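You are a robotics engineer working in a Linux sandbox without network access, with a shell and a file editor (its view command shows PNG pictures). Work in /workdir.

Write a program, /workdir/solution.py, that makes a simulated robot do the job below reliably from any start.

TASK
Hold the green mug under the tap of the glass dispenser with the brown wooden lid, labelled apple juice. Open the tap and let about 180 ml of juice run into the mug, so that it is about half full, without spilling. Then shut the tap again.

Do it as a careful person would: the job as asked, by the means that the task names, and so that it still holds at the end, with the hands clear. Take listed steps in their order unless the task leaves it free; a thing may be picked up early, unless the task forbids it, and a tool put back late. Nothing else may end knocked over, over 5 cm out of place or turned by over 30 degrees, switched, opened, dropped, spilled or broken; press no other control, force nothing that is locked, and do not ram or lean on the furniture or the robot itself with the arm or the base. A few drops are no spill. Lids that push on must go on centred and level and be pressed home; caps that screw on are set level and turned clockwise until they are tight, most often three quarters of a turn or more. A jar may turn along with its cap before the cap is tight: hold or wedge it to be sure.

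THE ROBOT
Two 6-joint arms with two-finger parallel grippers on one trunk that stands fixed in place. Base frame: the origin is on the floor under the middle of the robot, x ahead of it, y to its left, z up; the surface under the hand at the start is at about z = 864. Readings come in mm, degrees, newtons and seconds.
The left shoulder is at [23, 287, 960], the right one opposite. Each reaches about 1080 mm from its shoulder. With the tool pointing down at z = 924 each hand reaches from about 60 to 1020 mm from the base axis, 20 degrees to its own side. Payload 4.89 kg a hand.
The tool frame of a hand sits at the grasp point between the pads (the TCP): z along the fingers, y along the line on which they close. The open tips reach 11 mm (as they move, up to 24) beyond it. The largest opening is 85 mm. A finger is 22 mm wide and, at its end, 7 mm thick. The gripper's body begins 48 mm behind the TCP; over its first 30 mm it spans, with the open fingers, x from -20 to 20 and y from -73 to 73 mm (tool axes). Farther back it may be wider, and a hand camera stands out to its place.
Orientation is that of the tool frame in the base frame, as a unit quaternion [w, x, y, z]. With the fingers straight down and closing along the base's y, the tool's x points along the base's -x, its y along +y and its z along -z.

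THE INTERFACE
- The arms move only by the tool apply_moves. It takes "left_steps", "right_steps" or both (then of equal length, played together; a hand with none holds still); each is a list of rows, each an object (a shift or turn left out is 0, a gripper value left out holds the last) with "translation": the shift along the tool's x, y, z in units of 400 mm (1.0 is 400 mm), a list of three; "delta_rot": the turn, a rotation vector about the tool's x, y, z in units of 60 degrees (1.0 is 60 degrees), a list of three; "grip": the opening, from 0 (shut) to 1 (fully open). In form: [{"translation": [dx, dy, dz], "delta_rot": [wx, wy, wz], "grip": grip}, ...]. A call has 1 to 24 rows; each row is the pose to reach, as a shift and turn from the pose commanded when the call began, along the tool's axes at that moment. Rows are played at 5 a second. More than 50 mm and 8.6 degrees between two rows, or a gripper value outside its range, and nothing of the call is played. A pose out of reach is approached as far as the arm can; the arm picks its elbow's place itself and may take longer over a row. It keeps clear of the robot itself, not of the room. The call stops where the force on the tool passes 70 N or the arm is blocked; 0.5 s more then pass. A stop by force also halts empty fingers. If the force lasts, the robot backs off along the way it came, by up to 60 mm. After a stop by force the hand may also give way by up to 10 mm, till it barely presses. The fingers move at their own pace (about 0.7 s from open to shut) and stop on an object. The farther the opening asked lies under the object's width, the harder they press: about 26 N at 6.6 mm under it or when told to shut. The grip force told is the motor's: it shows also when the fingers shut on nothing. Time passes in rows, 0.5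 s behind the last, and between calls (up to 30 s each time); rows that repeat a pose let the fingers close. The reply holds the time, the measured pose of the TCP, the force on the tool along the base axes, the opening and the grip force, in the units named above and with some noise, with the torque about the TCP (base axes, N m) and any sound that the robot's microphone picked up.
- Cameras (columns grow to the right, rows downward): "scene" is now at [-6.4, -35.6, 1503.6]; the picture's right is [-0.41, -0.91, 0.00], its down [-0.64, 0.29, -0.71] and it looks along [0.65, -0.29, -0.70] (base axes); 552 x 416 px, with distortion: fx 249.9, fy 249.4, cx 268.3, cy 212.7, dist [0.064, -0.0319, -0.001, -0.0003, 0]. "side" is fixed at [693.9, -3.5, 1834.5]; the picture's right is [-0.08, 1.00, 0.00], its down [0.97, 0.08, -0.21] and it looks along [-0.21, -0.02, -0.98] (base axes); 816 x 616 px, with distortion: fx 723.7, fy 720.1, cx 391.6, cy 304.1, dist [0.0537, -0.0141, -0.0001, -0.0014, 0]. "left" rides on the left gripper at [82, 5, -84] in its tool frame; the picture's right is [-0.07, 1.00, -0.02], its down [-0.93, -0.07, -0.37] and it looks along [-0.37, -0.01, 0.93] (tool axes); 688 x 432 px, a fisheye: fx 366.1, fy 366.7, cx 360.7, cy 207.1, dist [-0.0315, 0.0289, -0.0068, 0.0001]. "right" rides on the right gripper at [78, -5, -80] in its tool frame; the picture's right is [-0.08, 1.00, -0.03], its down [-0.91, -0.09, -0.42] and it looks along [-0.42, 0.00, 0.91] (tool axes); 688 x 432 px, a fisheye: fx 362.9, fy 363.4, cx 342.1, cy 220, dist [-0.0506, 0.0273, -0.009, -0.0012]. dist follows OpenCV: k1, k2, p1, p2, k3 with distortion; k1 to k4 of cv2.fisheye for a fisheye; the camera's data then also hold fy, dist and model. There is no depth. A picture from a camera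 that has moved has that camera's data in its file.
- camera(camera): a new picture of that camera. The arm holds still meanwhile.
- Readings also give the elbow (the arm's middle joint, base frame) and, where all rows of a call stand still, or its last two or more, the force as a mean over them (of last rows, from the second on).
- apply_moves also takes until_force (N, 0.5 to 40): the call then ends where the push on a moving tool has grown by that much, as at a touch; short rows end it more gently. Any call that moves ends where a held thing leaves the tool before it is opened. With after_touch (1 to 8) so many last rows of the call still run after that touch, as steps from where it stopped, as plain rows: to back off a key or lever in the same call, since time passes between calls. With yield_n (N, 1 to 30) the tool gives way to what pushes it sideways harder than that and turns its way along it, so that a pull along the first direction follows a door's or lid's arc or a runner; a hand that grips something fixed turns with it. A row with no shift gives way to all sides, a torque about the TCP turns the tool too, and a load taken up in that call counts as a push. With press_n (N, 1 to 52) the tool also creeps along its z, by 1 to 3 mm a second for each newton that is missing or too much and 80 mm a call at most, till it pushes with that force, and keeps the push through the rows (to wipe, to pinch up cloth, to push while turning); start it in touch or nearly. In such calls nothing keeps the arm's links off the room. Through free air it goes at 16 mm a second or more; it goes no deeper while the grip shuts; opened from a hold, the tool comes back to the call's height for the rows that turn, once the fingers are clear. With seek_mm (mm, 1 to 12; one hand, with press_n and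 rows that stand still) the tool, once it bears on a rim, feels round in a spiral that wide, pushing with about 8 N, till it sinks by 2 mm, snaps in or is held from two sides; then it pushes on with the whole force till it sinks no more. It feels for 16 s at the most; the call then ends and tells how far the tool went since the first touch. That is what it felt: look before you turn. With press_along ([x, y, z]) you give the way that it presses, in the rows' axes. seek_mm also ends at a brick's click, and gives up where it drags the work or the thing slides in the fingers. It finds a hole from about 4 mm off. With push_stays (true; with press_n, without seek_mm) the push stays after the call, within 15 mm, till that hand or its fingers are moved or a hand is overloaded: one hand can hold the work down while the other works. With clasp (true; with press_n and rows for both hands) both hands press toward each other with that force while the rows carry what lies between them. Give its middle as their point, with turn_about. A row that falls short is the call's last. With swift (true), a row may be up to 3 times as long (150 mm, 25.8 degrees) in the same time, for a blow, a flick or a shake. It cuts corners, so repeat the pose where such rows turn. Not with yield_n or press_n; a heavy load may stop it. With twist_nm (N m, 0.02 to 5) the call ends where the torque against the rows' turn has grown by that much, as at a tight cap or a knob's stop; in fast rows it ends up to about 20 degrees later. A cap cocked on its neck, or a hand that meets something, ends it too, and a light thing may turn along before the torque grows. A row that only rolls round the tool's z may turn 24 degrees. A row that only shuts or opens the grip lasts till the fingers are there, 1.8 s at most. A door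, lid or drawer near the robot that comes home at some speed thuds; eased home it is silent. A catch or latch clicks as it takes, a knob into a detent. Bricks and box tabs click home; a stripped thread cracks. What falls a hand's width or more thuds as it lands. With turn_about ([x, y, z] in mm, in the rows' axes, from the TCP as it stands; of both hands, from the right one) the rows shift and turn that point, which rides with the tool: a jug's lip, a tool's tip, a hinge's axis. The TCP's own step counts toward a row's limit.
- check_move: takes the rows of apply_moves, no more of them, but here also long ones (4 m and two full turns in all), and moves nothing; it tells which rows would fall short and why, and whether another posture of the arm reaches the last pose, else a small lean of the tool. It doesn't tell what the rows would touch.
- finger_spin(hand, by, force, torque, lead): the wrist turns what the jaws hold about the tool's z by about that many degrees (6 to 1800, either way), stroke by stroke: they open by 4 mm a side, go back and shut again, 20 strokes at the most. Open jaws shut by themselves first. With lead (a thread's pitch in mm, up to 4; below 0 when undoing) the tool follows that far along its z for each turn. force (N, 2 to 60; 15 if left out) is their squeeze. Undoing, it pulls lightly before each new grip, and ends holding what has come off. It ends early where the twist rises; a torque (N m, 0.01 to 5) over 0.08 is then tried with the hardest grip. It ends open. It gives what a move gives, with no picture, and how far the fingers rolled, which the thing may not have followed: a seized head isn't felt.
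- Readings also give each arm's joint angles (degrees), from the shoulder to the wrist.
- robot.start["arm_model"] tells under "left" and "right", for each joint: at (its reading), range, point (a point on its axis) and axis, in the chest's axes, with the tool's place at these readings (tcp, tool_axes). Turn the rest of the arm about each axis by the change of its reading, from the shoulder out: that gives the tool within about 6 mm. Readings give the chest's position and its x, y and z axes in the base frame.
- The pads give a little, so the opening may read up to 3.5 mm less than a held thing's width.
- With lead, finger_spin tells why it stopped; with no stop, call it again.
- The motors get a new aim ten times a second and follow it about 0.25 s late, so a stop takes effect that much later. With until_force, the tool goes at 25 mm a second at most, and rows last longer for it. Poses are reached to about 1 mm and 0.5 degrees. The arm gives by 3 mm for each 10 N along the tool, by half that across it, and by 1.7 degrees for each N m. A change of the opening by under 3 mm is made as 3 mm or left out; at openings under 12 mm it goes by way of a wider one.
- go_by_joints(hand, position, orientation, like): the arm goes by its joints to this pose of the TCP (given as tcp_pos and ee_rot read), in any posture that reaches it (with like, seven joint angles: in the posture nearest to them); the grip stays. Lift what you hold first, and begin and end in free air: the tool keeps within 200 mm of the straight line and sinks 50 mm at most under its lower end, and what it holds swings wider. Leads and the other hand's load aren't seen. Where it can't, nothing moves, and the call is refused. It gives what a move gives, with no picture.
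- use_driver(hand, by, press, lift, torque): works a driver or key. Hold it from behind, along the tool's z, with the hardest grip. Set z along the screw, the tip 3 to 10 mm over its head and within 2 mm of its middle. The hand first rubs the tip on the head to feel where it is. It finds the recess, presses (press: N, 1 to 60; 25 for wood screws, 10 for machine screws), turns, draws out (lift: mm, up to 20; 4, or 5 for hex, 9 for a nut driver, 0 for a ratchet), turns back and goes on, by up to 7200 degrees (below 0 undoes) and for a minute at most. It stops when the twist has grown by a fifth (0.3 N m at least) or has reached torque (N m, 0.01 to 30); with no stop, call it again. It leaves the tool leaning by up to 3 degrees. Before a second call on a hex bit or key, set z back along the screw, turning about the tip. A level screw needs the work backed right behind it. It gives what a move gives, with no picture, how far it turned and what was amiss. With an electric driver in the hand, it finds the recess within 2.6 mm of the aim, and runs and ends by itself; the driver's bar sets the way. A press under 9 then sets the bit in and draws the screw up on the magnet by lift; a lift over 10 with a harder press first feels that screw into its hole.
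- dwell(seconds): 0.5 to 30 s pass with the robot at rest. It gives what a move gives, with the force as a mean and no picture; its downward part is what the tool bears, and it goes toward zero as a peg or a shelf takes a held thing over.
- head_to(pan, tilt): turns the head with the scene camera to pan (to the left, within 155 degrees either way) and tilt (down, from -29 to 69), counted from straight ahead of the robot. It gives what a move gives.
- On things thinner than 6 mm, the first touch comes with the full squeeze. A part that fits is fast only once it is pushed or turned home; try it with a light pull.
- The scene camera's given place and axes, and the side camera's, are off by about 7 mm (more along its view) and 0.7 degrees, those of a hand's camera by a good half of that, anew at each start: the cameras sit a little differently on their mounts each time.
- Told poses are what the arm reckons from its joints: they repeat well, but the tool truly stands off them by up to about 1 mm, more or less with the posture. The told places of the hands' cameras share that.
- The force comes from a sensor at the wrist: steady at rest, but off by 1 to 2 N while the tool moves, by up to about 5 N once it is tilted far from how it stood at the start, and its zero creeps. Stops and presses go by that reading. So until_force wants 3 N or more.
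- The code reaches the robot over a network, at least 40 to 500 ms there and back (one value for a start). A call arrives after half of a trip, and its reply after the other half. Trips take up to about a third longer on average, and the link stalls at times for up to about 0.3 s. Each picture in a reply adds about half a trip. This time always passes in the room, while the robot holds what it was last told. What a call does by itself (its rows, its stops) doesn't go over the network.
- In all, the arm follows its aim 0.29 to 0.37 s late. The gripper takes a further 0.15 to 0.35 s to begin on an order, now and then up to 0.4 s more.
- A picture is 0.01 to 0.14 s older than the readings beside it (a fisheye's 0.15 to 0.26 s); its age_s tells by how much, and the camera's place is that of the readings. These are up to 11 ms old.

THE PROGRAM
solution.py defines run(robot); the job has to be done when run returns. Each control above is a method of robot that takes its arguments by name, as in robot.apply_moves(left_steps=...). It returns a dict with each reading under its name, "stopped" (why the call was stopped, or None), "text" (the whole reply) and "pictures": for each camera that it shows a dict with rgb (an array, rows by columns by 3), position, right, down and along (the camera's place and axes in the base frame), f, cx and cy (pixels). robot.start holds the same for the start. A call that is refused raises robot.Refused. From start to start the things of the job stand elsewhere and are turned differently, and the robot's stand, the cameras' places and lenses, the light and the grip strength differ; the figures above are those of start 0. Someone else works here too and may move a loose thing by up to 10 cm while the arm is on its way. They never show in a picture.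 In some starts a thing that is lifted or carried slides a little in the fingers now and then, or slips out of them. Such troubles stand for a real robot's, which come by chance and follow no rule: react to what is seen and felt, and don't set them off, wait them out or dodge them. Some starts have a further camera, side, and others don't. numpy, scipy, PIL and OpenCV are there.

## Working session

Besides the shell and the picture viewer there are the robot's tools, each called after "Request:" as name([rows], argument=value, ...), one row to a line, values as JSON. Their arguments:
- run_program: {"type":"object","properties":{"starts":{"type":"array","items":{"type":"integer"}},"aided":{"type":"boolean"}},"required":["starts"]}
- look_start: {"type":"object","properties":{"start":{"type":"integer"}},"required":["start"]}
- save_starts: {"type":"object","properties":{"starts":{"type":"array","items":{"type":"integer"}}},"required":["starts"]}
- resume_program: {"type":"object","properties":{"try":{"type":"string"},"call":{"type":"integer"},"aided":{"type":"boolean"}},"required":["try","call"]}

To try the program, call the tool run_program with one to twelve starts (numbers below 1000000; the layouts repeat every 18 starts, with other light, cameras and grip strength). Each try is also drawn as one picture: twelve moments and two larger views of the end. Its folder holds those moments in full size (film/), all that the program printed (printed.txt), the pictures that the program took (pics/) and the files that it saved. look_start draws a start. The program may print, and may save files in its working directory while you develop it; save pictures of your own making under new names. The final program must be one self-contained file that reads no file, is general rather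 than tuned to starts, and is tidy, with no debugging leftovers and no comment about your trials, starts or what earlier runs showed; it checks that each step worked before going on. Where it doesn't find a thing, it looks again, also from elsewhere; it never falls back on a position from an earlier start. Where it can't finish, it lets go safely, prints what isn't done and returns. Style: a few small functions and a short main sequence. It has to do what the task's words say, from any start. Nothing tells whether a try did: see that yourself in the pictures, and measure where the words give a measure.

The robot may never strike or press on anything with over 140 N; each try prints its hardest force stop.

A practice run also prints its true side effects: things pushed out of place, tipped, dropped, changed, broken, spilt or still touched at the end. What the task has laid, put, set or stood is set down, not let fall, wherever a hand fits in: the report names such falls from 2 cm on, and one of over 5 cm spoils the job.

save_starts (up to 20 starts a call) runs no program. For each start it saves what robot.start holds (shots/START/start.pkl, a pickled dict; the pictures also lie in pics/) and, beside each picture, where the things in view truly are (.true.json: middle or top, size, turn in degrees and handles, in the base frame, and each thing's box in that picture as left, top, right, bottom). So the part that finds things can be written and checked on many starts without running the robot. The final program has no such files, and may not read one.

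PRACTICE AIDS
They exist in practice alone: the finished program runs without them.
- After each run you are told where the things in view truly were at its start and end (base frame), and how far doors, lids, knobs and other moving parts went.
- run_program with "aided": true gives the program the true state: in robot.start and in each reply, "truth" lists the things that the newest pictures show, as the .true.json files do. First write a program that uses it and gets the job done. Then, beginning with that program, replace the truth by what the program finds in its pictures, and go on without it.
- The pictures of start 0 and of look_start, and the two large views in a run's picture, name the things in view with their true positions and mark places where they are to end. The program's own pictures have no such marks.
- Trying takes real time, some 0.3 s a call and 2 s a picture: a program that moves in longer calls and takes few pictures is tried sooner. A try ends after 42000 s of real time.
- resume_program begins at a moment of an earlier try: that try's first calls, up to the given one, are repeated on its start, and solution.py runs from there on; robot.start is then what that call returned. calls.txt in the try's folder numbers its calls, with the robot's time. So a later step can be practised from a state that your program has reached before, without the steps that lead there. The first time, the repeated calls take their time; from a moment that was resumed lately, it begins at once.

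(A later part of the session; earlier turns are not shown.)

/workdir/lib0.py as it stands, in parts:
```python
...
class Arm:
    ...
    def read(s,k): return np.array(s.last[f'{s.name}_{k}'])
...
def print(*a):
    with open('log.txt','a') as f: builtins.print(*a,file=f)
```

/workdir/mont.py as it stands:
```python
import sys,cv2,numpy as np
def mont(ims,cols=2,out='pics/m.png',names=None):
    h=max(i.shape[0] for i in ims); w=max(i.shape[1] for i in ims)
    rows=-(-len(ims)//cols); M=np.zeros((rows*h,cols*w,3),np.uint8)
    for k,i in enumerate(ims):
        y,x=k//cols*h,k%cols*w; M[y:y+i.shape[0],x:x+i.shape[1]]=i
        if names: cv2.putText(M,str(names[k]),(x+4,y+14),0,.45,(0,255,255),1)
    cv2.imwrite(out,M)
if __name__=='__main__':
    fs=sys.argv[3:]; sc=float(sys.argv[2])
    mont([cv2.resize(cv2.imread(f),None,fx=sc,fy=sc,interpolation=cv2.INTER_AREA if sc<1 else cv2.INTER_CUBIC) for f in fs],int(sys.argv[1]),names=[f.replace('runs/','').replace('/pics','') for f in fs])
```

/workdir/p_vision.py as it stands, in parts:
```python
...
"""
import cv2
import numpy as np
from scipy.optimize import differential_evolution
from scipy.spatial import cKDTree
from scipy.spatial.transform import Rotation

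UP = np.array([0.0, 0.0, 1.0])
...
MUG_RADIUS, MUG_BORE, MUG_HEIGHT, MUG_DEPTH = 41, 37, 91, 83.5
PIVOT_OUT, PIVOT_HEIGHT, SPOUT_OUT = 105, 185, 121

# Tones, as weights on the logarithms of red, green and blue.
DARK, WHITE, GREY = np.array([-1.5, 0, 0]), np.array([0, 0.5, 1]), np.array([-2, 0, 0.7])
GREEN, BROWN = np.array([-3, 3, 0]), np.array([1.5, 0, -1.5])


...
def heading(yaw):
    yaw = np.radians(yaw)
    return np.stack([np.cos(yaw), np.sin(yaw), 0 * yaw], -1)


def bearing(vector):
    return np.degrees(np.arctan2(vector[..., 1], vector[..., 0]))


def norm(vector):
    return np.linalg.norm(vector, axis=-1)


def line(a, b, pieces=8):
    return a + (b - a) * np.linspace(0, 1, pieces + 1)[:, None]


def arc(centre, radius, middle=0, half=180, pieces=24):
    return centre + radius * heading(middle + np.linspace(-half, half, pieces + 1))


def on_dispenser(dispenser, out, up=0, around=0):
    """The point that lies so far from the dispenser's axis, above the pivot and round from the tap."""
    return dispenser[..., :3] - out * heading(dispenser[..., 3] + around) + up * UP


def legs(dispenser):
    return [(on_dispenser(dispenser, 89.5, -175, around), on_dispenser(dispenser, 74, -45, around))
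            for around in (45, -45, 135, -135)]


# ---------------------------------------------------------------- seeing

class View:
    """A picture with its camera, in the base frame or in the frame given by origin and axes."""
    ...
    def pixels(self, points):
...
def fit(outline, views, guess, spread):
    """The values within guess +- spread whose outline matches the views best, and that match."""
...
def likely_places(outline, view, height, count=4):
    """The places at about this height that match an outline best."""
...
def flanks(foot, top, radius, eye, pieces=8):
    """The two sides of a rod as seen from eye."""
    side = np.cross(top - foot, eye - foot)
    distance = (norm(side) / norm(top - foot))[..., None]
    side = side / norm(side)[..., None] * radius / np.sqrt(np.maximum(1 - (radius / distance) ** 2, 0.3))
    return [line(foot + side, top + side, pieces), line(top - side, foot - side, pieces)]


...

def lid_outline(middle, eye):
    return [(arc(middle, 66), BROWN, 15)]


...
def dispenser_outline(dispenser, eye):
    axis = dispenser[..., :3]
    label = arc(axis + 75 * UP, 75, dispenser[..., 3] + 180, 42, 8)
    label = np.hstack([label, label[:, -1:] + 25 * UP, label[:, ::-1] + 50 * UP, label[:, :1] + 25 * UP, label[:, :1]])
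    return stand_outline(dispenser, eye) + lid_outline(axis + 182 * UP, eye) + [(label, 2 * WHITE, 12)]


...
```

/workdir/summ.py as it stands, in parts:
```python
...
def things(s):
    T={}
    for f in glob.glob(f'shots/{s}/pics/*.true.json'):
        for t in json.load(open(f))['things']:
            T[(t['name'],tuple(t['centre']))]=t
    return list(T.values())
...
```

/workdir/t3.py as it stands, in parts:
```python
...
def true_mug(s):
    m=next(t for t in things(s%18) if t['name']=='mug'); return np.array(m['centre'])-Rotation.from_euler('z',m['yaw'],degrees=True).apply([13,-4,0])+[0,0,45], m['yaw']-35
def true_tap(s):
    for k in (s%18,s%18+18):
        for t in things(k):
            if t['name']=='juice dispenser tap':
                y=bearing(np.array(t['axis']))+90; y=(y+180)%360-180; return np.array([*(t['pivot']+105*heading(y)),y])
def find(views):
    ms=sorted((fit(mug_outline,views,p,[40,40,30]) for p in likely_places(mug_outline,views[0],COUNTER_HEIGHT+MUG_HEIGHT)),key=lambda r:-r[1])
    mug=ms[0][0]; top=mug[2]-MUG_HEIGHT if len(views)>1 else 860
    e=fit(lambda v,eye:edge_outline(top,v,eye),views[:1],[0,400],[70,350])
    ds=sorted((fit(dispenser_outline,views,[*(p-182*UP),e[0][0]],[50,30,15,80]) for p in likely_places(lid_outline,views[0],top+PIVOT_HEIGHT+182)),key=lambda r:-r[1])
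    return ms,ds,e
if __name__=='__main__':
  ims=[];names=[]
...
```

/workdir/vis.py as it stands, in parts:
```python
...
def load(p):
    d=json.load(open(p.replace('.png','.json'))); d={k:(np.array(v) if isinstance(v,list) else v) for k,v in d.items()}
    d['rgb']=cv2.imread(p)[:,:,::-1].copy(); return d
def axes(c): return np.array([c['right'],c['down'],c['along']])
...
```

```bash
cd /workdir && cat > lay.py <<'EOF'
from t3 import *
L={}
for s in range(18):
    v=[View(pickle.load(open(f'shots/{s}/start.pkl','rb'))['pictures']['scene'])]
    ms,ds,e=find(v); tt=true_tap(s); m,h=true_mug(s)
    T={}
    for k in (s,s+18,s+36):
        for t in things(k): T[(t['name'],tuple(np.round(np.array(t['centre'][:2])/30)))]=t
    L[s]=dict(mug=m,handle=(h+180)%360-180,disp=ds[0][0] if tt is None else tt,true=tt is not None,normal=e[0][0],edge=e[0][1],things=list(T.values()))
    print(s,m.round(),round(L[s]['handle']),L[s]['disp'].round(),tt is not None,e[0].round())
pickle.dump(L,open('layouts.pkl','wb'))
print(sorted({t['name'] for l in L.values() for t in l['things']}))
EOF
python3 lay.py; python3 -c "import matplotlib; print(matplotlib.__version__)"
```

```text
0 [615. -43. 955.] -120 [ 842. -119. 1049.  -35.] True [  1. 448.]
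1 [532. -28. 942.] -23 [ 744.  -61. 1036.   -6.] True [ -5. 332.]
2 [464. -84. 943.] -56 [ 684.  -43. 1037.    2.] True [  0. 286.]
3 [673.  68. 943.] -170 [ 958.   86. 1030.  -50.] False [ -6. 527.]
4 [ 605. -254.  943.] -22 [ 940. -276. 1037.  -37.] True [  0. 516.]
5 [372. -12. 957.] -17 [ 613.  -27. 1051.  -42.] True [ -3. 212.]
6 [796. 172. 957.] 62 [ 986.   98. 1034.   36.] False [ -5. 560.]
7 [401. -72. 950.] -147 [ 672.   19. 1043.  -43.] True [  6. 272.]
8 [384. -85. 958.] 112 [ 671.  -10. 1051.  -14.] True [ -1. 258.]
9 [436. -17. 955.] -16 [ 759.  -59. 1049.  -41.] True [  1. 372.]
10 [439. 140. 958.] 28 [ 734.  247. 1052.   67.] True [  7. 370.]
11 [873. 111. 949.] 96 [1035. -184. 1043.  -18.] True [-39. 517.]
12 [ 445. -219.  956.] 110 [ 675. -253. 1050.  -30.] True [ -4. 308.]
13 [459.  81. 943.] 95 [ 715.   43. 1037.    0.] True [  4. 294.]
14 [444.  33. 956.] -87 [ 686.   44. 1050.   47.] True [ -0. 290.]
15 [419. 154. 952.] -29 [ 650.  304. 1046.   62.] True [  4. 281.]
16 [921. -19. 944.] -176 [1117.  165. 1036.   -8.] False [ 39. 546.]
17 [361. -59. 945.] 82 [ 699.  -22. 1039.  -15.] True [  3. 310.]
['cereal bowl', 'corn flakes dispenser crank', 'filter upper tank', 'granola dispenser crank', 'granola dispenser lid', 'jam tray', 'juice dispenser', 'juice dispenser lid', 'juice dispenser tap', 'juice glass', 'maple syrup crock', 'maple syrup pump', 'mini apricot jam', 'mini cherry jam', 'mini honey', 'mini plum jam', 'mug', 'water filter', 'water filter tap', 'water jug']Traceback (most recent call last):
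  File "<string>", line 1, in <module>
    import matplotlib; print(matplotlib.__version__)
    ^^^^^^^^^^^^^^^^^
ModuleNotFoundError: No module named 'matplotlib'
```

```bash
cd /workdir && cat > top.py <<'EOF'
from p_vision import *; from dbg import *
L=pickle.load(open('layouts.pkl','rb'))
def canvas(l,sc=.42,size=(330,330)):
    im=np.full((size[1],size[0],3),255,np.uint8); c=(l['mug'][:2]+l['disp'][:2])/2-[40,0]
    P=lambda p:(int(size[0]/2-(p[1]-c[1])*sc),int(size[1]/2-(p[0]-c[0])*sc))
    for t in l['things']:
        n=t['name']
        if n in('juice glass','water jug','water filter','maple syrup crock') or n.startswith('mini') or 'crank' in n or n=='water filter tap':
            r={'juice glass':33,'water jug':60,'water filter':85,'maple syrup crock':45}.get(n,16)
            cv2.circle(im,P(t['centre']),int(r*sc),(200,120,0) if 'glass' in n else (120,120,120),1,cv2.LINE_AA)
    m=l['mug']; cv2.circle(im,P(m),int(41*sc),(0,140,0),2,cv2.LINE_AA); cv2.line(im,P(m+41*heading(l['handle'])),P(m+72*heading(l['handle'])),(0,140,0),4)
    d=l['disp']; cv2.circle(im,P(d),int(76*sc),(0,80,200),1,cv2.LINE_AA); cv2.line(im,P(on_dispenser(d,75)),P(on_dispenser(d,121)),(0,0,0),3)
    for a,b in legs(d): cv2.circle(im,P(a),3,(0,0,0),-1)
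    e=l['edge']*heading(l['normal']); a=heading(l['normal']+90)*1500; cv2.line(im,P(e-a),P(e+a),(0,0,0),1)
    for s in (1,-1): cv2.circle(im,P([60,420*s]),5,(255,0,0),-1)
    return im,P
if __name__=='__main__':
    mont([canvas(L[s])[0] for s in L],6); im=cv2.imread('pics/m.png')
    for s in L: cv2.putText(im,str(s),(s%6*330+5,s//6*330+25),0,.8,(0,0,255),2); cv2.rectangle(im,(s%6*330,s//6*330),(s%6*330+330,s//6*330+330),(0,0,0),1)
    cv2.imwrite('pics/m.png',im)
EOF
python3 top.py
```

```text
(no output)
```

View /workdir/pics/m.png

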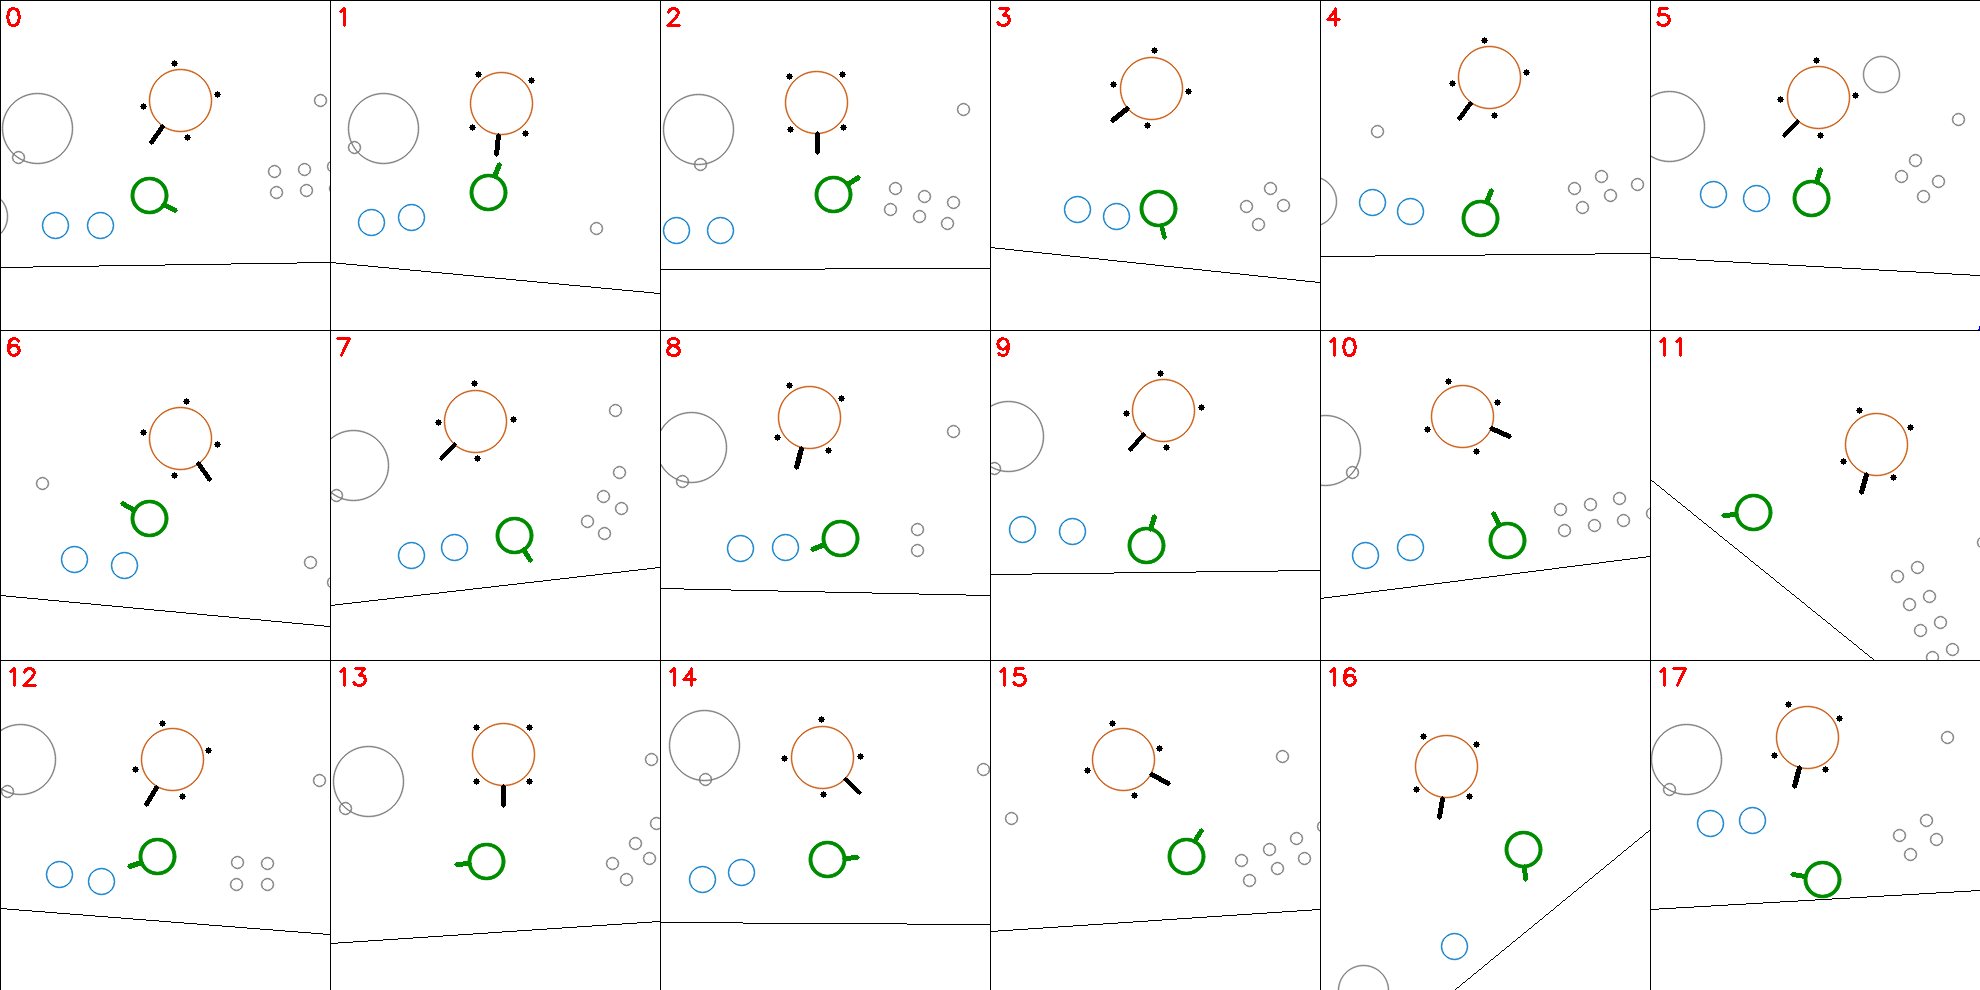

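```bash
cd /workdir && cat > t4.py <<'EOF'
from t3 import *
ims=[]
for s in (0,3,6,11,13,16,17,31):
    v=View(pickle.load(open(f'shots/{s}/start.pkl','rb'))['pictures']['scene'])
    m,_=true_mug(s); c=v.pixels(m+[0,230,0])
    im=cv2.getRectSubPix(v.picture['rgb'][:,:,::-1].copy(),(240,120),tuple(map(float,c)))
    ims.append(cv2.resize(im,None,fx=3,fy=3,interpolation=cv2.INTER_CUBIC))
mont(ims,2)
for s in (3,6,16):
  for t in things(s):
    if t['name'] in('juice dispenser','juice dispenser lid','water jug','juice glass'): print(s,{k:v for k,v in t.items() if k!='box'})
EOF
python3 t4.py
```

```text
Traceback (most recent call last):
  File "/workdir/t4.py", line 4, in <module>
    v=View(pickle.load(open(f'shots/{s}/start.pkl','rb'))['pictures']['scene'])
                       ~~~~^^^^^^^^^^^^^^^^^^^^^^^^^^^^^
FileNotFoundError: [Errno 2] No such file or directory: 'shots/31/start.pkl'
```

View /workdir/pics/m.png

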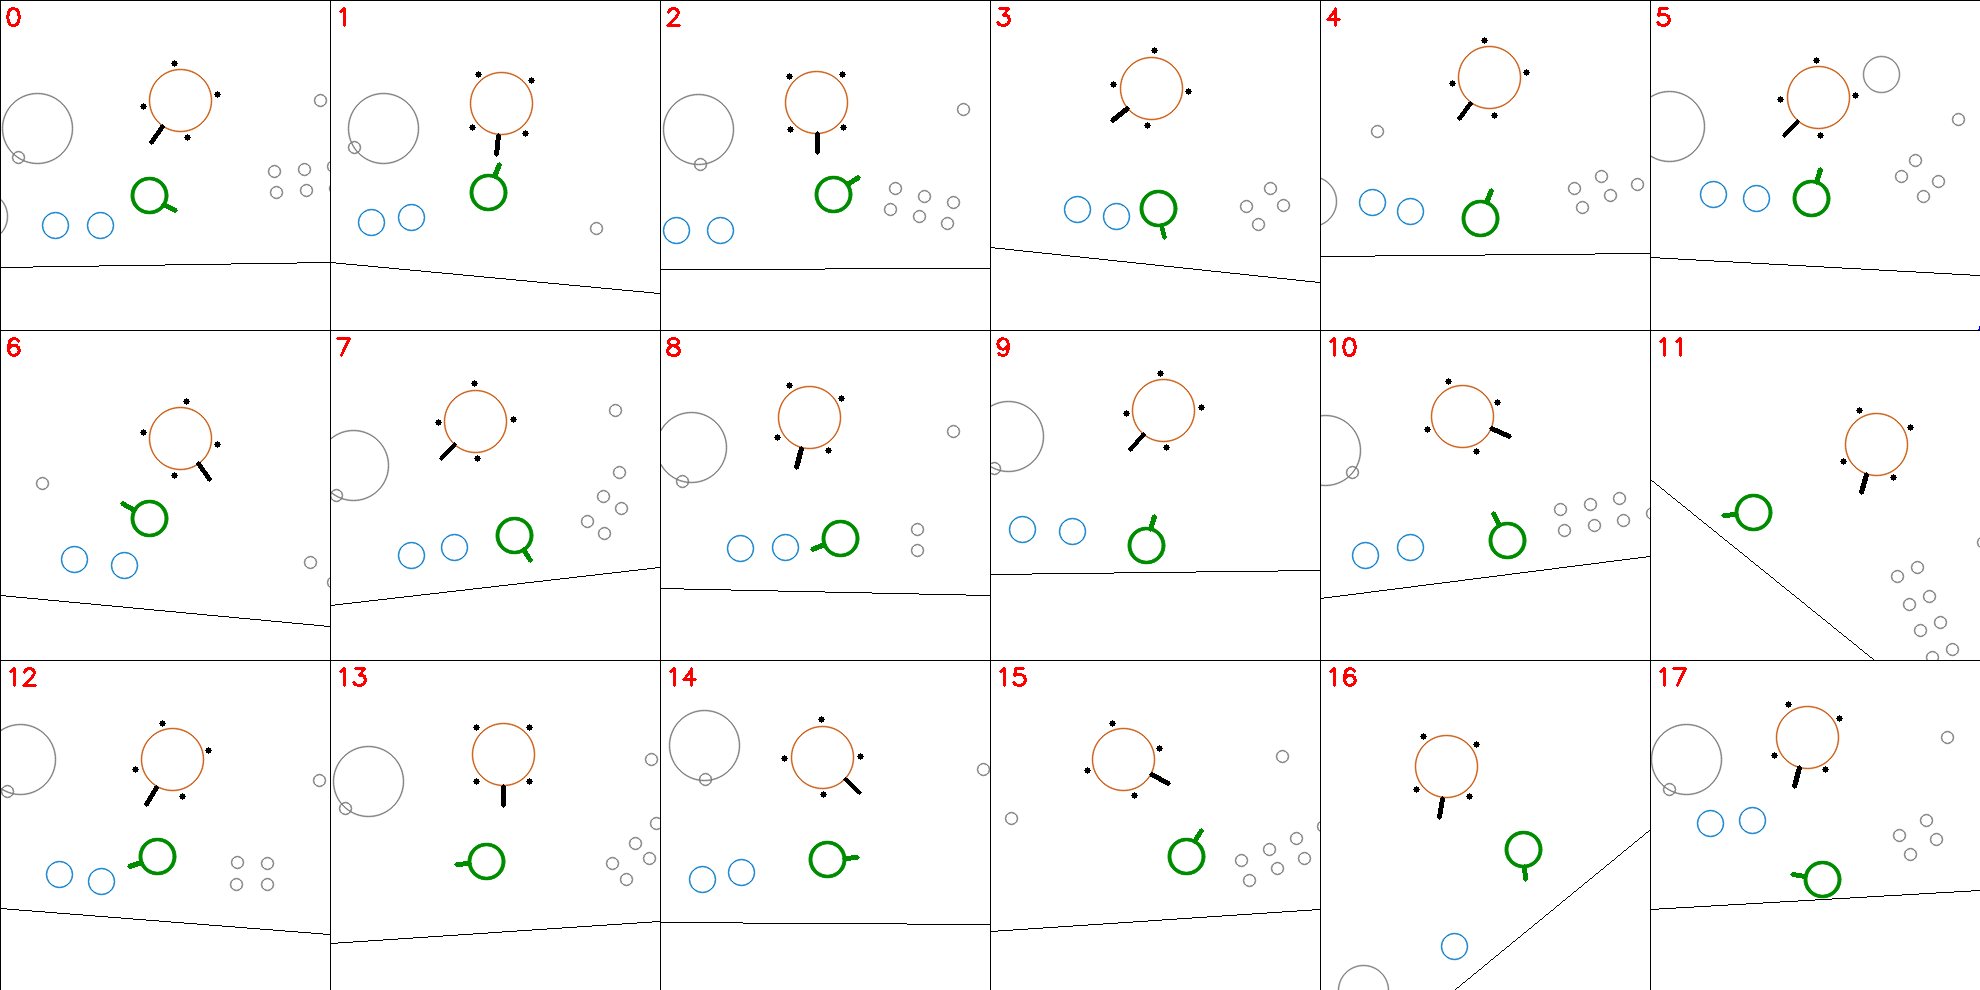

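```bash
cd /workdir && sed -i 's/17,31/17,29/' t4.py && python3 t4.py
```

```text
3 {'name': 'juice glass', 'centre': [653.0, 168.0, 902.0], 'size': [68.0, 65.0, 100.0], 'yaw': -144.0, 'tilt': 0, 'foot_top_z': [851.0, 952.0]}
3 {'name': 'juice glass', 'centre': [669.0, 263.0, 902.0], 'size': [68.0, 65.0, 100.0], 'yaw': -160.0, 'tilt': 0, 'foot_top_z': [851.0, 952.0]}
6 {'name': 'juice glass', 'centre': [684.0, 232.0, 916.0], 'size': [68.0, 65.0, 100.0], 'yaw': 177.0, 'tilt': 0, 'foot_top_z': [866.0, 967.0]}
6 {'name': 'juice glass', 'centre': [696.0, 351.0, 916.0], 'size': [68.0, 65.0, 100.0], 'yaw': 179.0, 'tilt': 0, 'foot_top_z': [866.0, 967.0]}
16 {'name': 'water jug', 'centre': [586.0, 363.0, 938.0], 'size': [151.0, 102.0, 171.0], 'yaw': -99.0, 'tilt': 0, 'foot_top_z': [853.0, 1024.0], 'handles': [[575.0, 296.0, 955.0]]}
16 {'name': 'juice glass', 'centre': [689.0, 146.0, 903.0], 'size': [68.0, 65.0, 100.0], 'yaw': -168.0, 'tilt': 0, 'foot_top_z': [853.0, 953.0]}
```

View /workdir/pics/m.png

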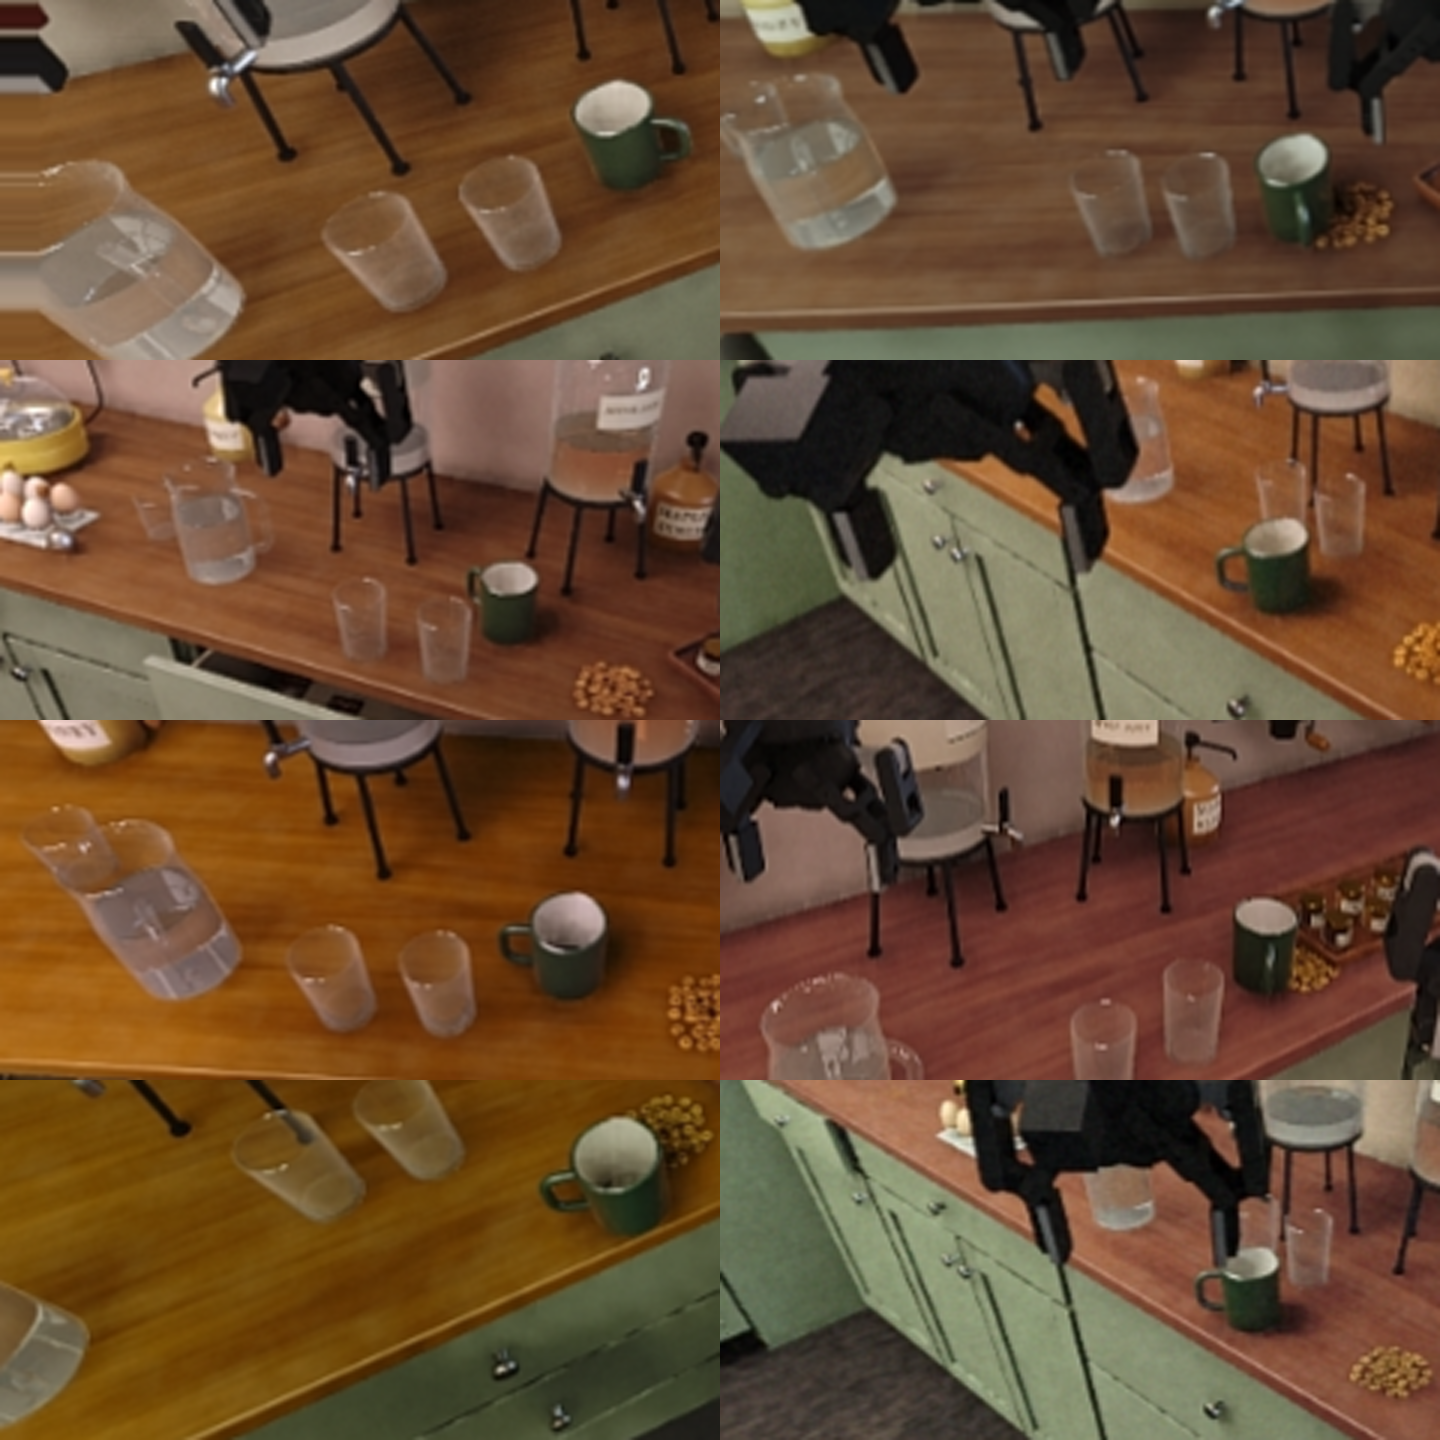

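```bash
cd /workdir && cat > t5.py <<'EOF'
from t3 import *
L=pickle.load(open('layouts.pkl','rb'))
PALE=np.array([-2,0,4])
def vessel_outline(radius,height,foot,eye):
    top=foot+height*UP
    return [(c,PALE,5) for c in (arc(top,radius+2,bearing(top-eye),80,8),arc(foot,radius-2,bearing(eye-foot),80,8),*flanks(foot,top,radius,eye,6))]
for s in sorted(map(int,os.listdir('shots'))):
    v=View(pickle.load(open(f'shots/{s}/start.pkl','rb'))['pictures']['scene']); l=L[s%18]; top=864
    out=[];t0=time.time()
    for name,r,h,n in (('juice glass',30,100,4),('water jug',46,171,2)):
        o=lambda f,e:vessel_outline(r,h,f,e)
        T=np.array([t['centre'][:2] for t in l['things'] if t['name']==name]+[[9999,9999]])
        for p in likely_places(o,v,top,n):
            x,m=fit(o,[v],p,[10,10,10]); out.append(f'{m:.2f}:{min(norm(T-x[:2]).min(),999):3.0f}'+('M' if norm(x[:2]-l['mug'][:2])<70 else ' '))
        out.append('|')
    print(s,*out,round(time.time()-t0,1))
EOF
python3 t5.py
```

```text
0 0.93:  7  0.89:  5  0.79:137M 0.62:845  | 0.61: 19  0.48:702  | 0.5
1 0.96: 19  0.93: 19  0.90:177M 0.66:589  | 0.84:  6  0.54: 63  | 0.4
2 0.76: 13  0.66:288M 0.57:867  0.63: 19  | 0.39:986  0.41:999  | 0.5
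3 0.78:  9  0.73: 95M 0.62:874  0.68:  9  | 0.71:999  0.45:999  | 0.4
4 0.96:163M 0.99: 17  0.99: 18  0.60:461  | 0.93: 14  0.53:938  | 0.4
5 0.97:  5  0.97:  4  0.80:130M 0.73:683  | 0.82:999  0.58:999  | 0.5
6 0.84: 22  0.79: 21  0.76:115M 0.58:438  | 0.77:999  0.52:999  | 0.4
7 0.88: 18  0.90: 18  0.60:143M 0.58:475  | 0.70:999  0.44:999  | 0.5
8 0.97: 13  0.96: 13  0.75:139M 0.64:740  | 0.90:999  0.50:999  | 0.4
9 0.86:  3  0.85:  1  0.71:173M 0.67:763  | 0.75: 22  0.51:999  | 0.4
10 0.81: 10  0.82: 10  0.73:236M 0.55:778  | 0.81:999  0.55:999  | 0.5
11 0.77:999M 0.83:999  0.65:999  0.68:999  | 0.64:999  0.47:999  | 0.4
12 0.93: 12  0.96:  9  0.81:152M 0.64:664  | 0.78: 37  0.50:476  | 0.5
13 0.99:999  0.98:999  0.90:999M 0.75:999  | 0.94:999  0.61:999M | 0.5
14 0.78: 14  0.63:208M 0.69: 15  0.54:999  | 0.50:999  0.44:999  | 0.5
15 0.86:999  0.81:999  0.72:999M 0.57:999  | 0.84:999  0.46:999  | 0.5
16 0.77:  8  0.75:123  0.62:523  0.59:286M | 0.81: 16  0.47:600  | 0.5
17 0.96:  6  0.98:  6  0.85:217M 0.64:762  | 0.64:504M 0.58:715  | 0.5
18 0.90: 14  0.86: 15  0.78:158M 0.71:740  | 0.82: 25  0.55:568  | 0.4
19 0.92: 16  0.87: 14  0.77:178M 0.65:701  | 0.77: 32  0.50:695  | 0.4
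20 0.95:  5  0.86:  2  0.83:273M 0.64:613  | 0.86:  5  0.68:407  | 0.4
21 0.99:  4  0.96:  9  0.92:106M 0.74:483  | 0.96:999  0.56:999  | 0.4
22 0.90: 10  0.88: 11  0.84:160M 0.49:139  | 0.89: 16  0.58: 89  | 0.4
23 0.95:  4  0.93:  4  0.74:128M 0.55:429  | 0.51:999  0.50:999  | 0.5
24 0.90:125M 0.89:  8  0.90:  4  0.56:331  | 0.84:999  0.49:999  | 0.4
29 0.78:999  0.75:999  0.65:999  0.55:999  | 0.55:999  0.42:999  | 0.4
34 0.80:  6  0.77:127  0.72:313M 0.67:697  | 0.87: 14  0.59: 81  | 0.5
36 0.99: 19  0.99: 20  0.93:143M 0.70:444  | 0.93: 14  0.53:425  | 0.5
39 0.96: 24  0.91:109M 0.89: 26  0.67:422  | 0.91:999  0.56:999  | 0.4
40 0.99: 17  0.97:165M 0.92: 22  0.67:709  | 0.83: 11  0.63:406M | 0.5
42 0.76: 16  0.66:138M 0.70: 18  0.51:302  | 0.72:999  0.49:999  | 0.4
47 0.76:999  0.70:999  0.70:999M 0.54:999  | 0.53:999  0.46:999  | 0.4
52 0.92: 19  0.92:120  0.86:276M 0.66:637  | 0.92: 20  0.61:744  | 0.4
1016 0.91: 18  0.88: 21  0.69:130M 0.55:742  | 0.49:999  0.47:999  | 0.4
5003 0.84:  6  0.78:  5  0.71:212M 0.56:750  | 0.47:949  0.39:771  | 0.5
70001 0.93:  7  0.89:  9  0.73:224M 0.61:747  | 0.58:  7  0.50:999  | 0.5
```

```bash
cd /workdir && python3 - <<'EOF'
s=open('p_vision.py').read()
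s=s.replace("import cv2\n","import time\nfrom itertools import product\nfrom typing import NamedTuple\n\nimport cv2\n")
s=s.replace("from scipy.spatial import cKDTree\n","from scipy.spatial.distance import cdist\n")
s=s.replace("""PIVOT_OUT, PIVOT_HEIGHT, SPOUT_OUT = 105, 185, 121
""","""PIVOT_OUT, PIVOT_HEIGHT, SPOUT_OUT, LID_UP = 105, 185, 121, 182
GLASS, JUG = (30, 100), (46, 171)  # radius and height
GRASP_DEPTH, LIFT, PINCH_UP, TAP_ANGLE = 20, 15, 35, 26
PORTION, ML_PER_MM, ML_PER_NEWTON = 180, 4.3, 100
""")
s=s.replace("GREEN, BROWN = np.array([-3, 3, 0]), np.array([1.5, 0, -1.5])\n","""GREEN, BROWN, PALE = np.array([-3, 3, 0]), np.array([1.5, 0, -1.5]), np.array([-2, 0, 4])

# Balls [x, y, z, radius] that cover a hand, in its tool frame.
HAND = np.array([[0, 47, 0, 12], [0, -47, 0, 12], [0, 55, -28, 14], [0, -55, -28, 14], [0, 52, -62, 22],
                 [0, -52, -62, 22], [0, 0, -72, 26], [0, 0, -115, 50], [0, 0, -180, 45], [87, 0, -93, 24]])
""")
s=s.replace("axis + 182 * UP","axis + LID_UP * UP")
s=s.replace('''# ---------------------------------------------------------------- seeing
''','''class Pose(NamedTuple):
    position: np.ndarray
    axes: np.ndarray

    def shifted(self, shift):
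        return Pose(self.position + shift, self.axes)

    def backed(self, distance):
        return self.shifted(-distance * self.axes[:, 2])

    def turned(self, centre, turn):
        turn = Rotation.from_rotvec(turn, degrees=True).as_matrix()
        return Pose(centre + turn @ (self.position - centre), turn @ self.axes)


def aimed(position, yaw, pitch):
    """The fingers point along yaw and pitch downward, with the camera beneath them."""
    return Pose(np.array(position, float), Rotation.from_euler("ZY", [yaw, 90 + pitch], degrees=True).as_matrix())


def between(start, end, step=35):
    shift, turn = end.position - start.position, Rotation.from_matrix(end.axes @ start.axes.T).as_rotvec(degrees=True)
    count = int(max(norm(shift) / step, norm(turn) / 8)) + 1
    return [start.turned(start.position, turn * k / count).shifted(shift * k / count) for k in range(1, count + 1)]


def on_lever(dispenser, askew, pitch, angle=0):
    """The pose that pinches the lever by its sides when it is pulled forward by angle."""
    pinch = aimed(on_dispenser(dispenser, PIVOT_OUT, PINCH_UP), dispenser[3] + askew, pitch)
    return pinch.turned(on_dispenser(dispenser, PIVOT_OUT), angle * heading(dispenser[3] - 90))


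def under_spout(dispenser, askew, pitch, short):
    """The pose that holds the mug under the spout, with its middle short of the stream by so much."""
    stream = on_dispenser(dispenser, SPOUT_OUT, MUG_HEIGHT - GRASP_DEPTH + LIFT - PIVOT_HEIGHT)
    return aimed(stream - short * heading(dispenser[3] + askew), dispenser[3] + askew, pitch)


# ---------------------------------------------------------------- seeing
''')
s=s.replace('''def lid_outline(''','''def juice_outline(mug, depth, eye):
    return [(arc(mug - depth * UP, MUG_BORE + 0.3, bearing(mug - eye), 60, 16), -2 * WHITE, 5)]


def glass_outline(radius, height, foot, eye):
    top = foot + height * UP
    ends = [arc(top, radius + 2, bearing(top - eye), 80, 8), arc(foot, radius - 2, bearing(eye - foot), 80, 8)]
    return [(curve, PALE, 5) for curve in ends + flanks(foot, top, radius, eye, 6)]


def lid_outline(''')
s+='''

# ---------------------------------------------------------------- planning

def balls(centres, radius):
    return np.insert(np.atleast_2d(centres), 3, radius, axis=1)


def crowding(some, others):
    """About 1 for each of some balls that touches another, fading with the gap."""
    gaps = cdist(some[:, :3], others[:, :3]) - some[:, 3:] - others[:, 3]
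    return np.exp(-gaps.min(1) / 12).sum()


def dispenser_balls(dispenser, across):
    """The dispenser, and the room taken by what stands in a row with it."""
    axis, tap = dispenser[:3], line(on_dispenser(dispenser, SPOUT_OUT, -28), on_dispenser(dispenser, PIVOT_OUT, 35), 3)
    row = [axis - 30 * heading(across) + aside * heading(across + 90) + up * UP
           for aside in (-480, -330, 330, 480) for up in (0, 140)]
    return np.vstack([balls(line(axis, axis + 140 * UP, 3), 80), balls(tap, 11), balls(row, 130),
                      *[balls(line(*leg, 6), 7) for leg in legs(dispenser)]])


def arm_balls(side, pose):
    """The hand, wrist and forearm at this pose, and how far the arm is stretched."""
    shoulder, wrist = np.array([60, 420 * side, 960]), pose.backed(242).position
    splay = side * np.degrees(np.arcsin(min(1, 134 / norm((wrist - shoulder)[:2]))))
    hinge = heading(bearing(wrist - shoulder) + splay + 90)
    link = np.cross(hinge, pose.axes[:, 2])
    knee = wrist + 100 * link / norm(link)
    span = knee + 134 * side * hinge - shoulder
    elbow = shoulder + span / 2 + np.cross(span, hinge) * np.sqrt(max(0, (408 / norm(span)) ** 2 - 0.25))
    hand = balls(pose.position + HAND[:, :3] @ pose.axes.T, HAND[:, 3])
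    return np.vstack([hand, balls([wrist, knee, *line(elbow, shoulder + span, 4)], 52)]), norm(span)


def strain(side, pose, obstacles):
    """Near 0 for a pose that is within easy reach and clear of obstacles, 1 or more at the limit of either."""
    arm, stretch = arm_balls(side, pose)
    return crowding(arm, obstacles) + np.exp((stretch - 815) / 6) + np.exp((230 - stretch) / 20)


def plan_stance(dispenser, obstacles):
    """Which side holds the mug, and the values for under_spout and on_lever that suit both arms best."""
    plans = []
    for side in (-1, 1):
        holds, pinches = [], []
        for hold in product(range(-70, 71, 10), (43, 32), (6, 20)):
            pose = under_spout(dispenser, *hold)
            cost = strain(side, pose, obstacles) + (43 - hold[1]) / 30 + hold[2] / 30
            holds.append((cost, hold, arm_balls(side, pose)[0]))
        for pinch in product(range(-30, 31, 10), (60, 50, 40)):
            poses = [on_lever(dispenser, *pinch, angle) for angle in (0, TAP_ANGLE)]
            cost = sum(strain(-side, pose, obstacles) for pose in poses) + (pinch[0] / 40) ** 2 + (60 - pinch[1]) / 60
            pinches.append((cost, pinch, arm_balls(-side, poses[1])[0]))
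        plans += [(a[0] + b[0] + crowding(a[2], b[2]), side, a[1], b[1]) for a, b in product(holds, pinches)]
    return plans
'''
open('main.py','w').write(s)
EOF
cat > t6.py <<'EOF'
from main import *; from dbg import *; from top import canvas,L
def clutter(s):
    v=View(pickle.load(open(f'shots/{s}/start.pkl','rb'))['pictures']['scene']); out=[]
    for (r,h),n in ((GLASS,4),(JUG,1)):
        o=lambda f,e:glass_outline(r,h,f,e)
        for p in likely_places(o,v,864,n):
            x,m=fit(o,[v],p,[10,10,10])
            if m>.58 and norm(x[:2]-L[s]['mug'][:2])>70: out.append(balls(line(x+r*UP,x+(h-.8*r)*UP,2),1.3*r))
    return np.vstack(out)
if __name__=='__main__':
  for s,l in L.items():
    ob=np.vstack([dispenser_balls(l['disp'],l['normal']),clutter(s)]); t=time.time()
    P=plan_stance(l['disp'],ob); o=[]
    for side in (-1,1):
        c,_,h,p=min(x for x in P if x[1]==side)
        A,sa=arm_balls(side,under_spout(l['disp'],*h)); B,sb=arm_balls(-side,on_lever(l['disp'],*p,26)); B0,sb0=arm_balls(-side,on_lever(l['disp'],*p))
        gap=lambda a,b:round((cdist(a[:,:3],b[:,:3])-a[:,3:]-b[:,3]).min())
        G=min((strain(side,aimed(l['mug']-20*UP,l['handle']+a+f,h[1]),ob)+(a/80)**2,round((l['handle']+a+f+180)%360-180)) for a in range(-45,46,5) for f in (0,180))
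        o.append(f"{c:6.2f} {h} {p} str {sa:.0f} {sb0:.0f} gaps {gap(A,ob)} {gap(B,ob)} {gap(A,B)} G {G[0]:.2f} {G[1]}")
    print(s,round(l['disp'][3]-l['normal']),' | '.join(o))
EOF
python3 t6.py
```

```text
0 -36   2.59 (50, 32, 6) (0, 50) str 507 647 gaps 21 27 25 G 0.04 65 |   4.19 (-20, 43, 6) (20, 60) str 577 664 gaps 14 21 7 G 0.05 65
1 -1   2.02 (40, 32, 6) (0, 60) str 391 610 gaps 24 27 21 G 0.01 -18 |   3.22 (-60, 43, 20) (0, 60) str 473 566 gaps 6 27 18 G 0.24 7
2 2   2.02 (50, 32, 6) (0, 60) str 342 582 gaps 21 27 35 G 0.02 -51 |   2.80 (-40, 43, 6) (0, 60) str 423 518 gaps 19 27 11 G 0.23 89
3 -44   2.90 (60, 43, 20) (0, 60) str 765 721 gaps 18 27 18 G 0.42 50 | 6555.64 (-10, 32, 6) (30, 40) str 623 856 gaps -10 15 8 G 0.40 45
4 -37   4.43 (60, 32, 6) (10, 50) str 533 812 gaps 12 10 25 G 0.03 -17 |   8.13 (50, 43, 20) (-30, 60) str 803 769 gaps 24 15 -10 G 0.04 -17
5 -39   2.58 (50, 32, 6) (0, 60) str 435 476 gaps 21 27 35 G 0.20 3 |   3.14 (50, 43, 20) (0, 60) str 388 645 gaps 24 27 15 G 0.20 3
6 41   3.65 (10, 32, 6) (-20, 60) str 670 784 gaps 31 21 7 G 0.09 62 |   4.26 (-70, 43, 20) (-10, 50) str 642 750 gaps 7 24 17 G 0.09 67
7 -49   4.82 (70, 43, 20) (20, 50) str 476 448 gaps 7 21 19 G 0.34 8 |   3.67 (50, 43, 20) (0, 60) str 388 709 gaps 17 17 20 G 0.03 38
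8 -13   2.03 (50, 32, 6) (0, 60) str 378 524 gaps 21 27 35 G 0.10 102 |   2.46 (-50, 43, 20) (0, 60) str 375 582 gaps 24 27 20 G 0.03 102
9 -41   2.67 (50, 32, 6) (0, 50) str 497 553 gaps 21 27 25 G 0.01 -16 |   3.46 (40, 43, 20) (-10, 60) str 490 720 gaps 8 24 16 G 0.01 -16
10 59   5.95 (-60, 32, 6) (-20, 60) str 603 628 gaps 12 1 24 G 0.00 28 |   8.29 (-60, 32, 6) (-20, 40) str 444 623 gaps 12 5 -4 G 0.01 33
11 21   5.28 (20, 32, 20) (-20, 40) str 622 809 gaps 11 21 1 G 0.85 51 |   3.19 (-50, 32, 6) (-10, 60) str 784 786 gaps 21 24 22 G 0.07 -74
12 -26   2.84 (50, 32, 6) (10, 60) str 269 674 gaps 21 24 22 G 0.08 95 |   3.83 (-30, 43, 20) (10, 60) str 524 476 gaps 7 24 13 G 0.33 65
13 -4   2.02 (50, 32, 6) (0, 60) str 424 542 gaps 21 27 35 G 0.01 95 |   2.81 (-60, 43, 20) (0, 60) str 390 596 gaps 18 27 18 G 0.02 90
14 47   2.37 (-40, 32, 6) (0, 60) str 411 688 gaps 24 27 21 G 0.01 88 |   3.35 (-50, 32, 6) (0, 50) str 484 495 gaps 21 27 25 G 0.01 88
15 58   5.34 (-60, 32, 6) (-20, 60) str 609 520 gaps 12 7 24 G 0.01 -29 |  19.12 (-70, 43, 20) (-30, 40) str 309 612 gaps 7 -12 -5 G 0.45 16
16 -47  42.15 (50, 32, 20) (30, 50) str 827 807 gaps -27 -1 -21 G 0.15 24 | 305434.83 (0, 32, 20) (30, 40) str 679 891 gaps -30 15 -5 G 3.02 39
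17 -18   2.23 (50, 32, 6) (0, 60) str 393 541 gaps 21 27 35 G 0.01 -93 |   4.27 (30, 32, 20) (-20, 60) str 469 628 gaps 15 21 17 G 0.00 82
```

```bash
cd /workdir && cat > t7.py <<'EOF'
from main import *; from dbg import *; from top import L
for n in ('water filter','water filter tap','maple syrup crock','maple syrup pump','granola dispenser crank','granola dispenser lid','water jug'):
    o=[]
    for s,l in L.items():
        A=np.array([heading(l['normal']),heading(l['normal']+90),UP])
        for t in l['things']:
            if t['name']==n: o.append(f"{s}:{(A@(t['centre']-l['disp'][:3])).round().astype(int)}"); sz=t.get('size'); break
    print(n,sz,*o)
EOF
python3 t7.py; python3 mont.py 2 1 runs/008_start15/pics/*right.png runs/008_start16/pics/*left.png shots/15/pics/*side.png shots/10/pics/*side.png 2>&1 | tail -1; ls runs/008_start15/pics shots/15/pics shots/10/pics; ls shots/*/pics/*side.png
```

```text
water filter [170.0, 214.0, 281.0] 0:[-62 344 -45] 1:[-85 276 -45] 2:[-66 281 -45] 5:[-86 350 -46] 7:[-72 301 -45] 8:[-76 280 -45] 9:[-59 371 -46] 10:[-42 333 -45] 12:[-26 361 -45] 13:[-44 324 -46] 14:[ 28 282 -45] 17:[-37 290 -45]
water filter tap None 0:[-130  389   23] 1:[-135  341   23] 2:[-148  277   22] 4:[-126  267   23] 5:[-142  413   22] 6:[-137  316   40] 7:[-139  349   23] 8:[-156  300   23] 9:[-135  405   22] 10:[-102  276   23] 12:[-105  384   22] 13:[-103  382   22] 14:[-54 277  23] 15:[-123  275   23] 17:[-106  333   23]
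maple syrup crock [108.0, 108.0, 142.0] 5:[  62 -149 -114]
maple syrup pump None 2:[  87 -151   -8] 5:[  45 -150   -8]
granola dispenser crank None 0:[  -3 -331    9] 2:[ -17 -349    9] 5:[ -35 -337    9] 7:[ -12 -333    9] 8:[ -27 -344    9] 11:[ -24 -345    9] 12:[ -23 -353    9] 13:[ -36 -351    9] 14:[ -26 -382    9] 15:[ -17 -379    9] 17:[ -20 -333    9]
granola dispenser lid [128.0, 128.0, 36.0] 2:[  58 -349  317] 5:[  41 -337  317] 7:[  64 -334  317] 8:[  49 -343  317] 11:[  52 -346  317] 12:[  52 -355  317] 13:[  39 -351  317] 15:[  59 -379  317] 17:[  56 -334  317]
water jug [151.0, 102.0, 171.0] 0:[-269  479  -99] 1:[-284  454  -99] 2:[-277  463 -100] 4:[-290  428  -99] 9:[-268  488 -100] 12:[-271  462 -100] 14:[-266  499 -100] 16:[-285  490  -98] 17:[-265  483  -99]
runs/008_start15/pics:
000_left.json
000_left.png
000_right.json
000_right.png
000_scene.json
000_scene.png
000_side.json
000_side.png
003_left.json
003_left.png
007_right.json
007_right.png
009_scene.json
009_scene.png

shots/10/pics:
000_left.json
000_left.png
000_left.true.json
000_right.json
000_right.png
000_right.true.json
000_scene.json
000_scene.png
000_scene.true.json
000_side.json
000_side.png
000_side.true.json

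shots/15/pics:
000_left.json
000_left.png
000_left.true.json
000_right.json
000_right.png
000_right.true.json
000_scene.json
000_scene.png
000_scene.true.json
000_side.json
000_side.png
000_side.true.json
shots/0/pics/000_side.png
shots/1/pics/000_side.png
shots/10/pics/000_side.png
shots/1016/pics/000_side.png
shots/11/pics/000_side.png
shots/12/pics/000_side.png
shots/13/pics/000_side.png
shots/14/pics/000_side.png
shots/15/pics/000_side.png
shots/16/pics/000_side.png
shots/17/pics/000_side.png
shots/18/pics/000_side.png
shots/19/pics/000_side.png
shots/2/pics/000_side.png
shots/20/pics/000_side.png
shots/21/pics/000_side.png
shots/22/pics/000_side.png
shots/23/pics/000_side.png
shots/24/pics/000_side.png
shots/29/pics/000_side.png
shots/3/pics/000_side.png
shots/34/pics/000_side.png
shots/36/pics/000_side.png
shots/39/pics/000_side.png
shots/4/pics/000_side.png
shots/40/pics/000_side.png
shots/42/pics/000_side.png
shots/47/pics/000_side.png
shots/5/pics/000_side.png
shots/5003/pics/000_side.png
shots/52/pics/000_side.png
shots/6/pics/000_side.png
shots/7/pics/000_side.png
shots/70001/pics/000_side.png
shots/8/pics/000_side.png
shots/9/pics/000_side.png
```

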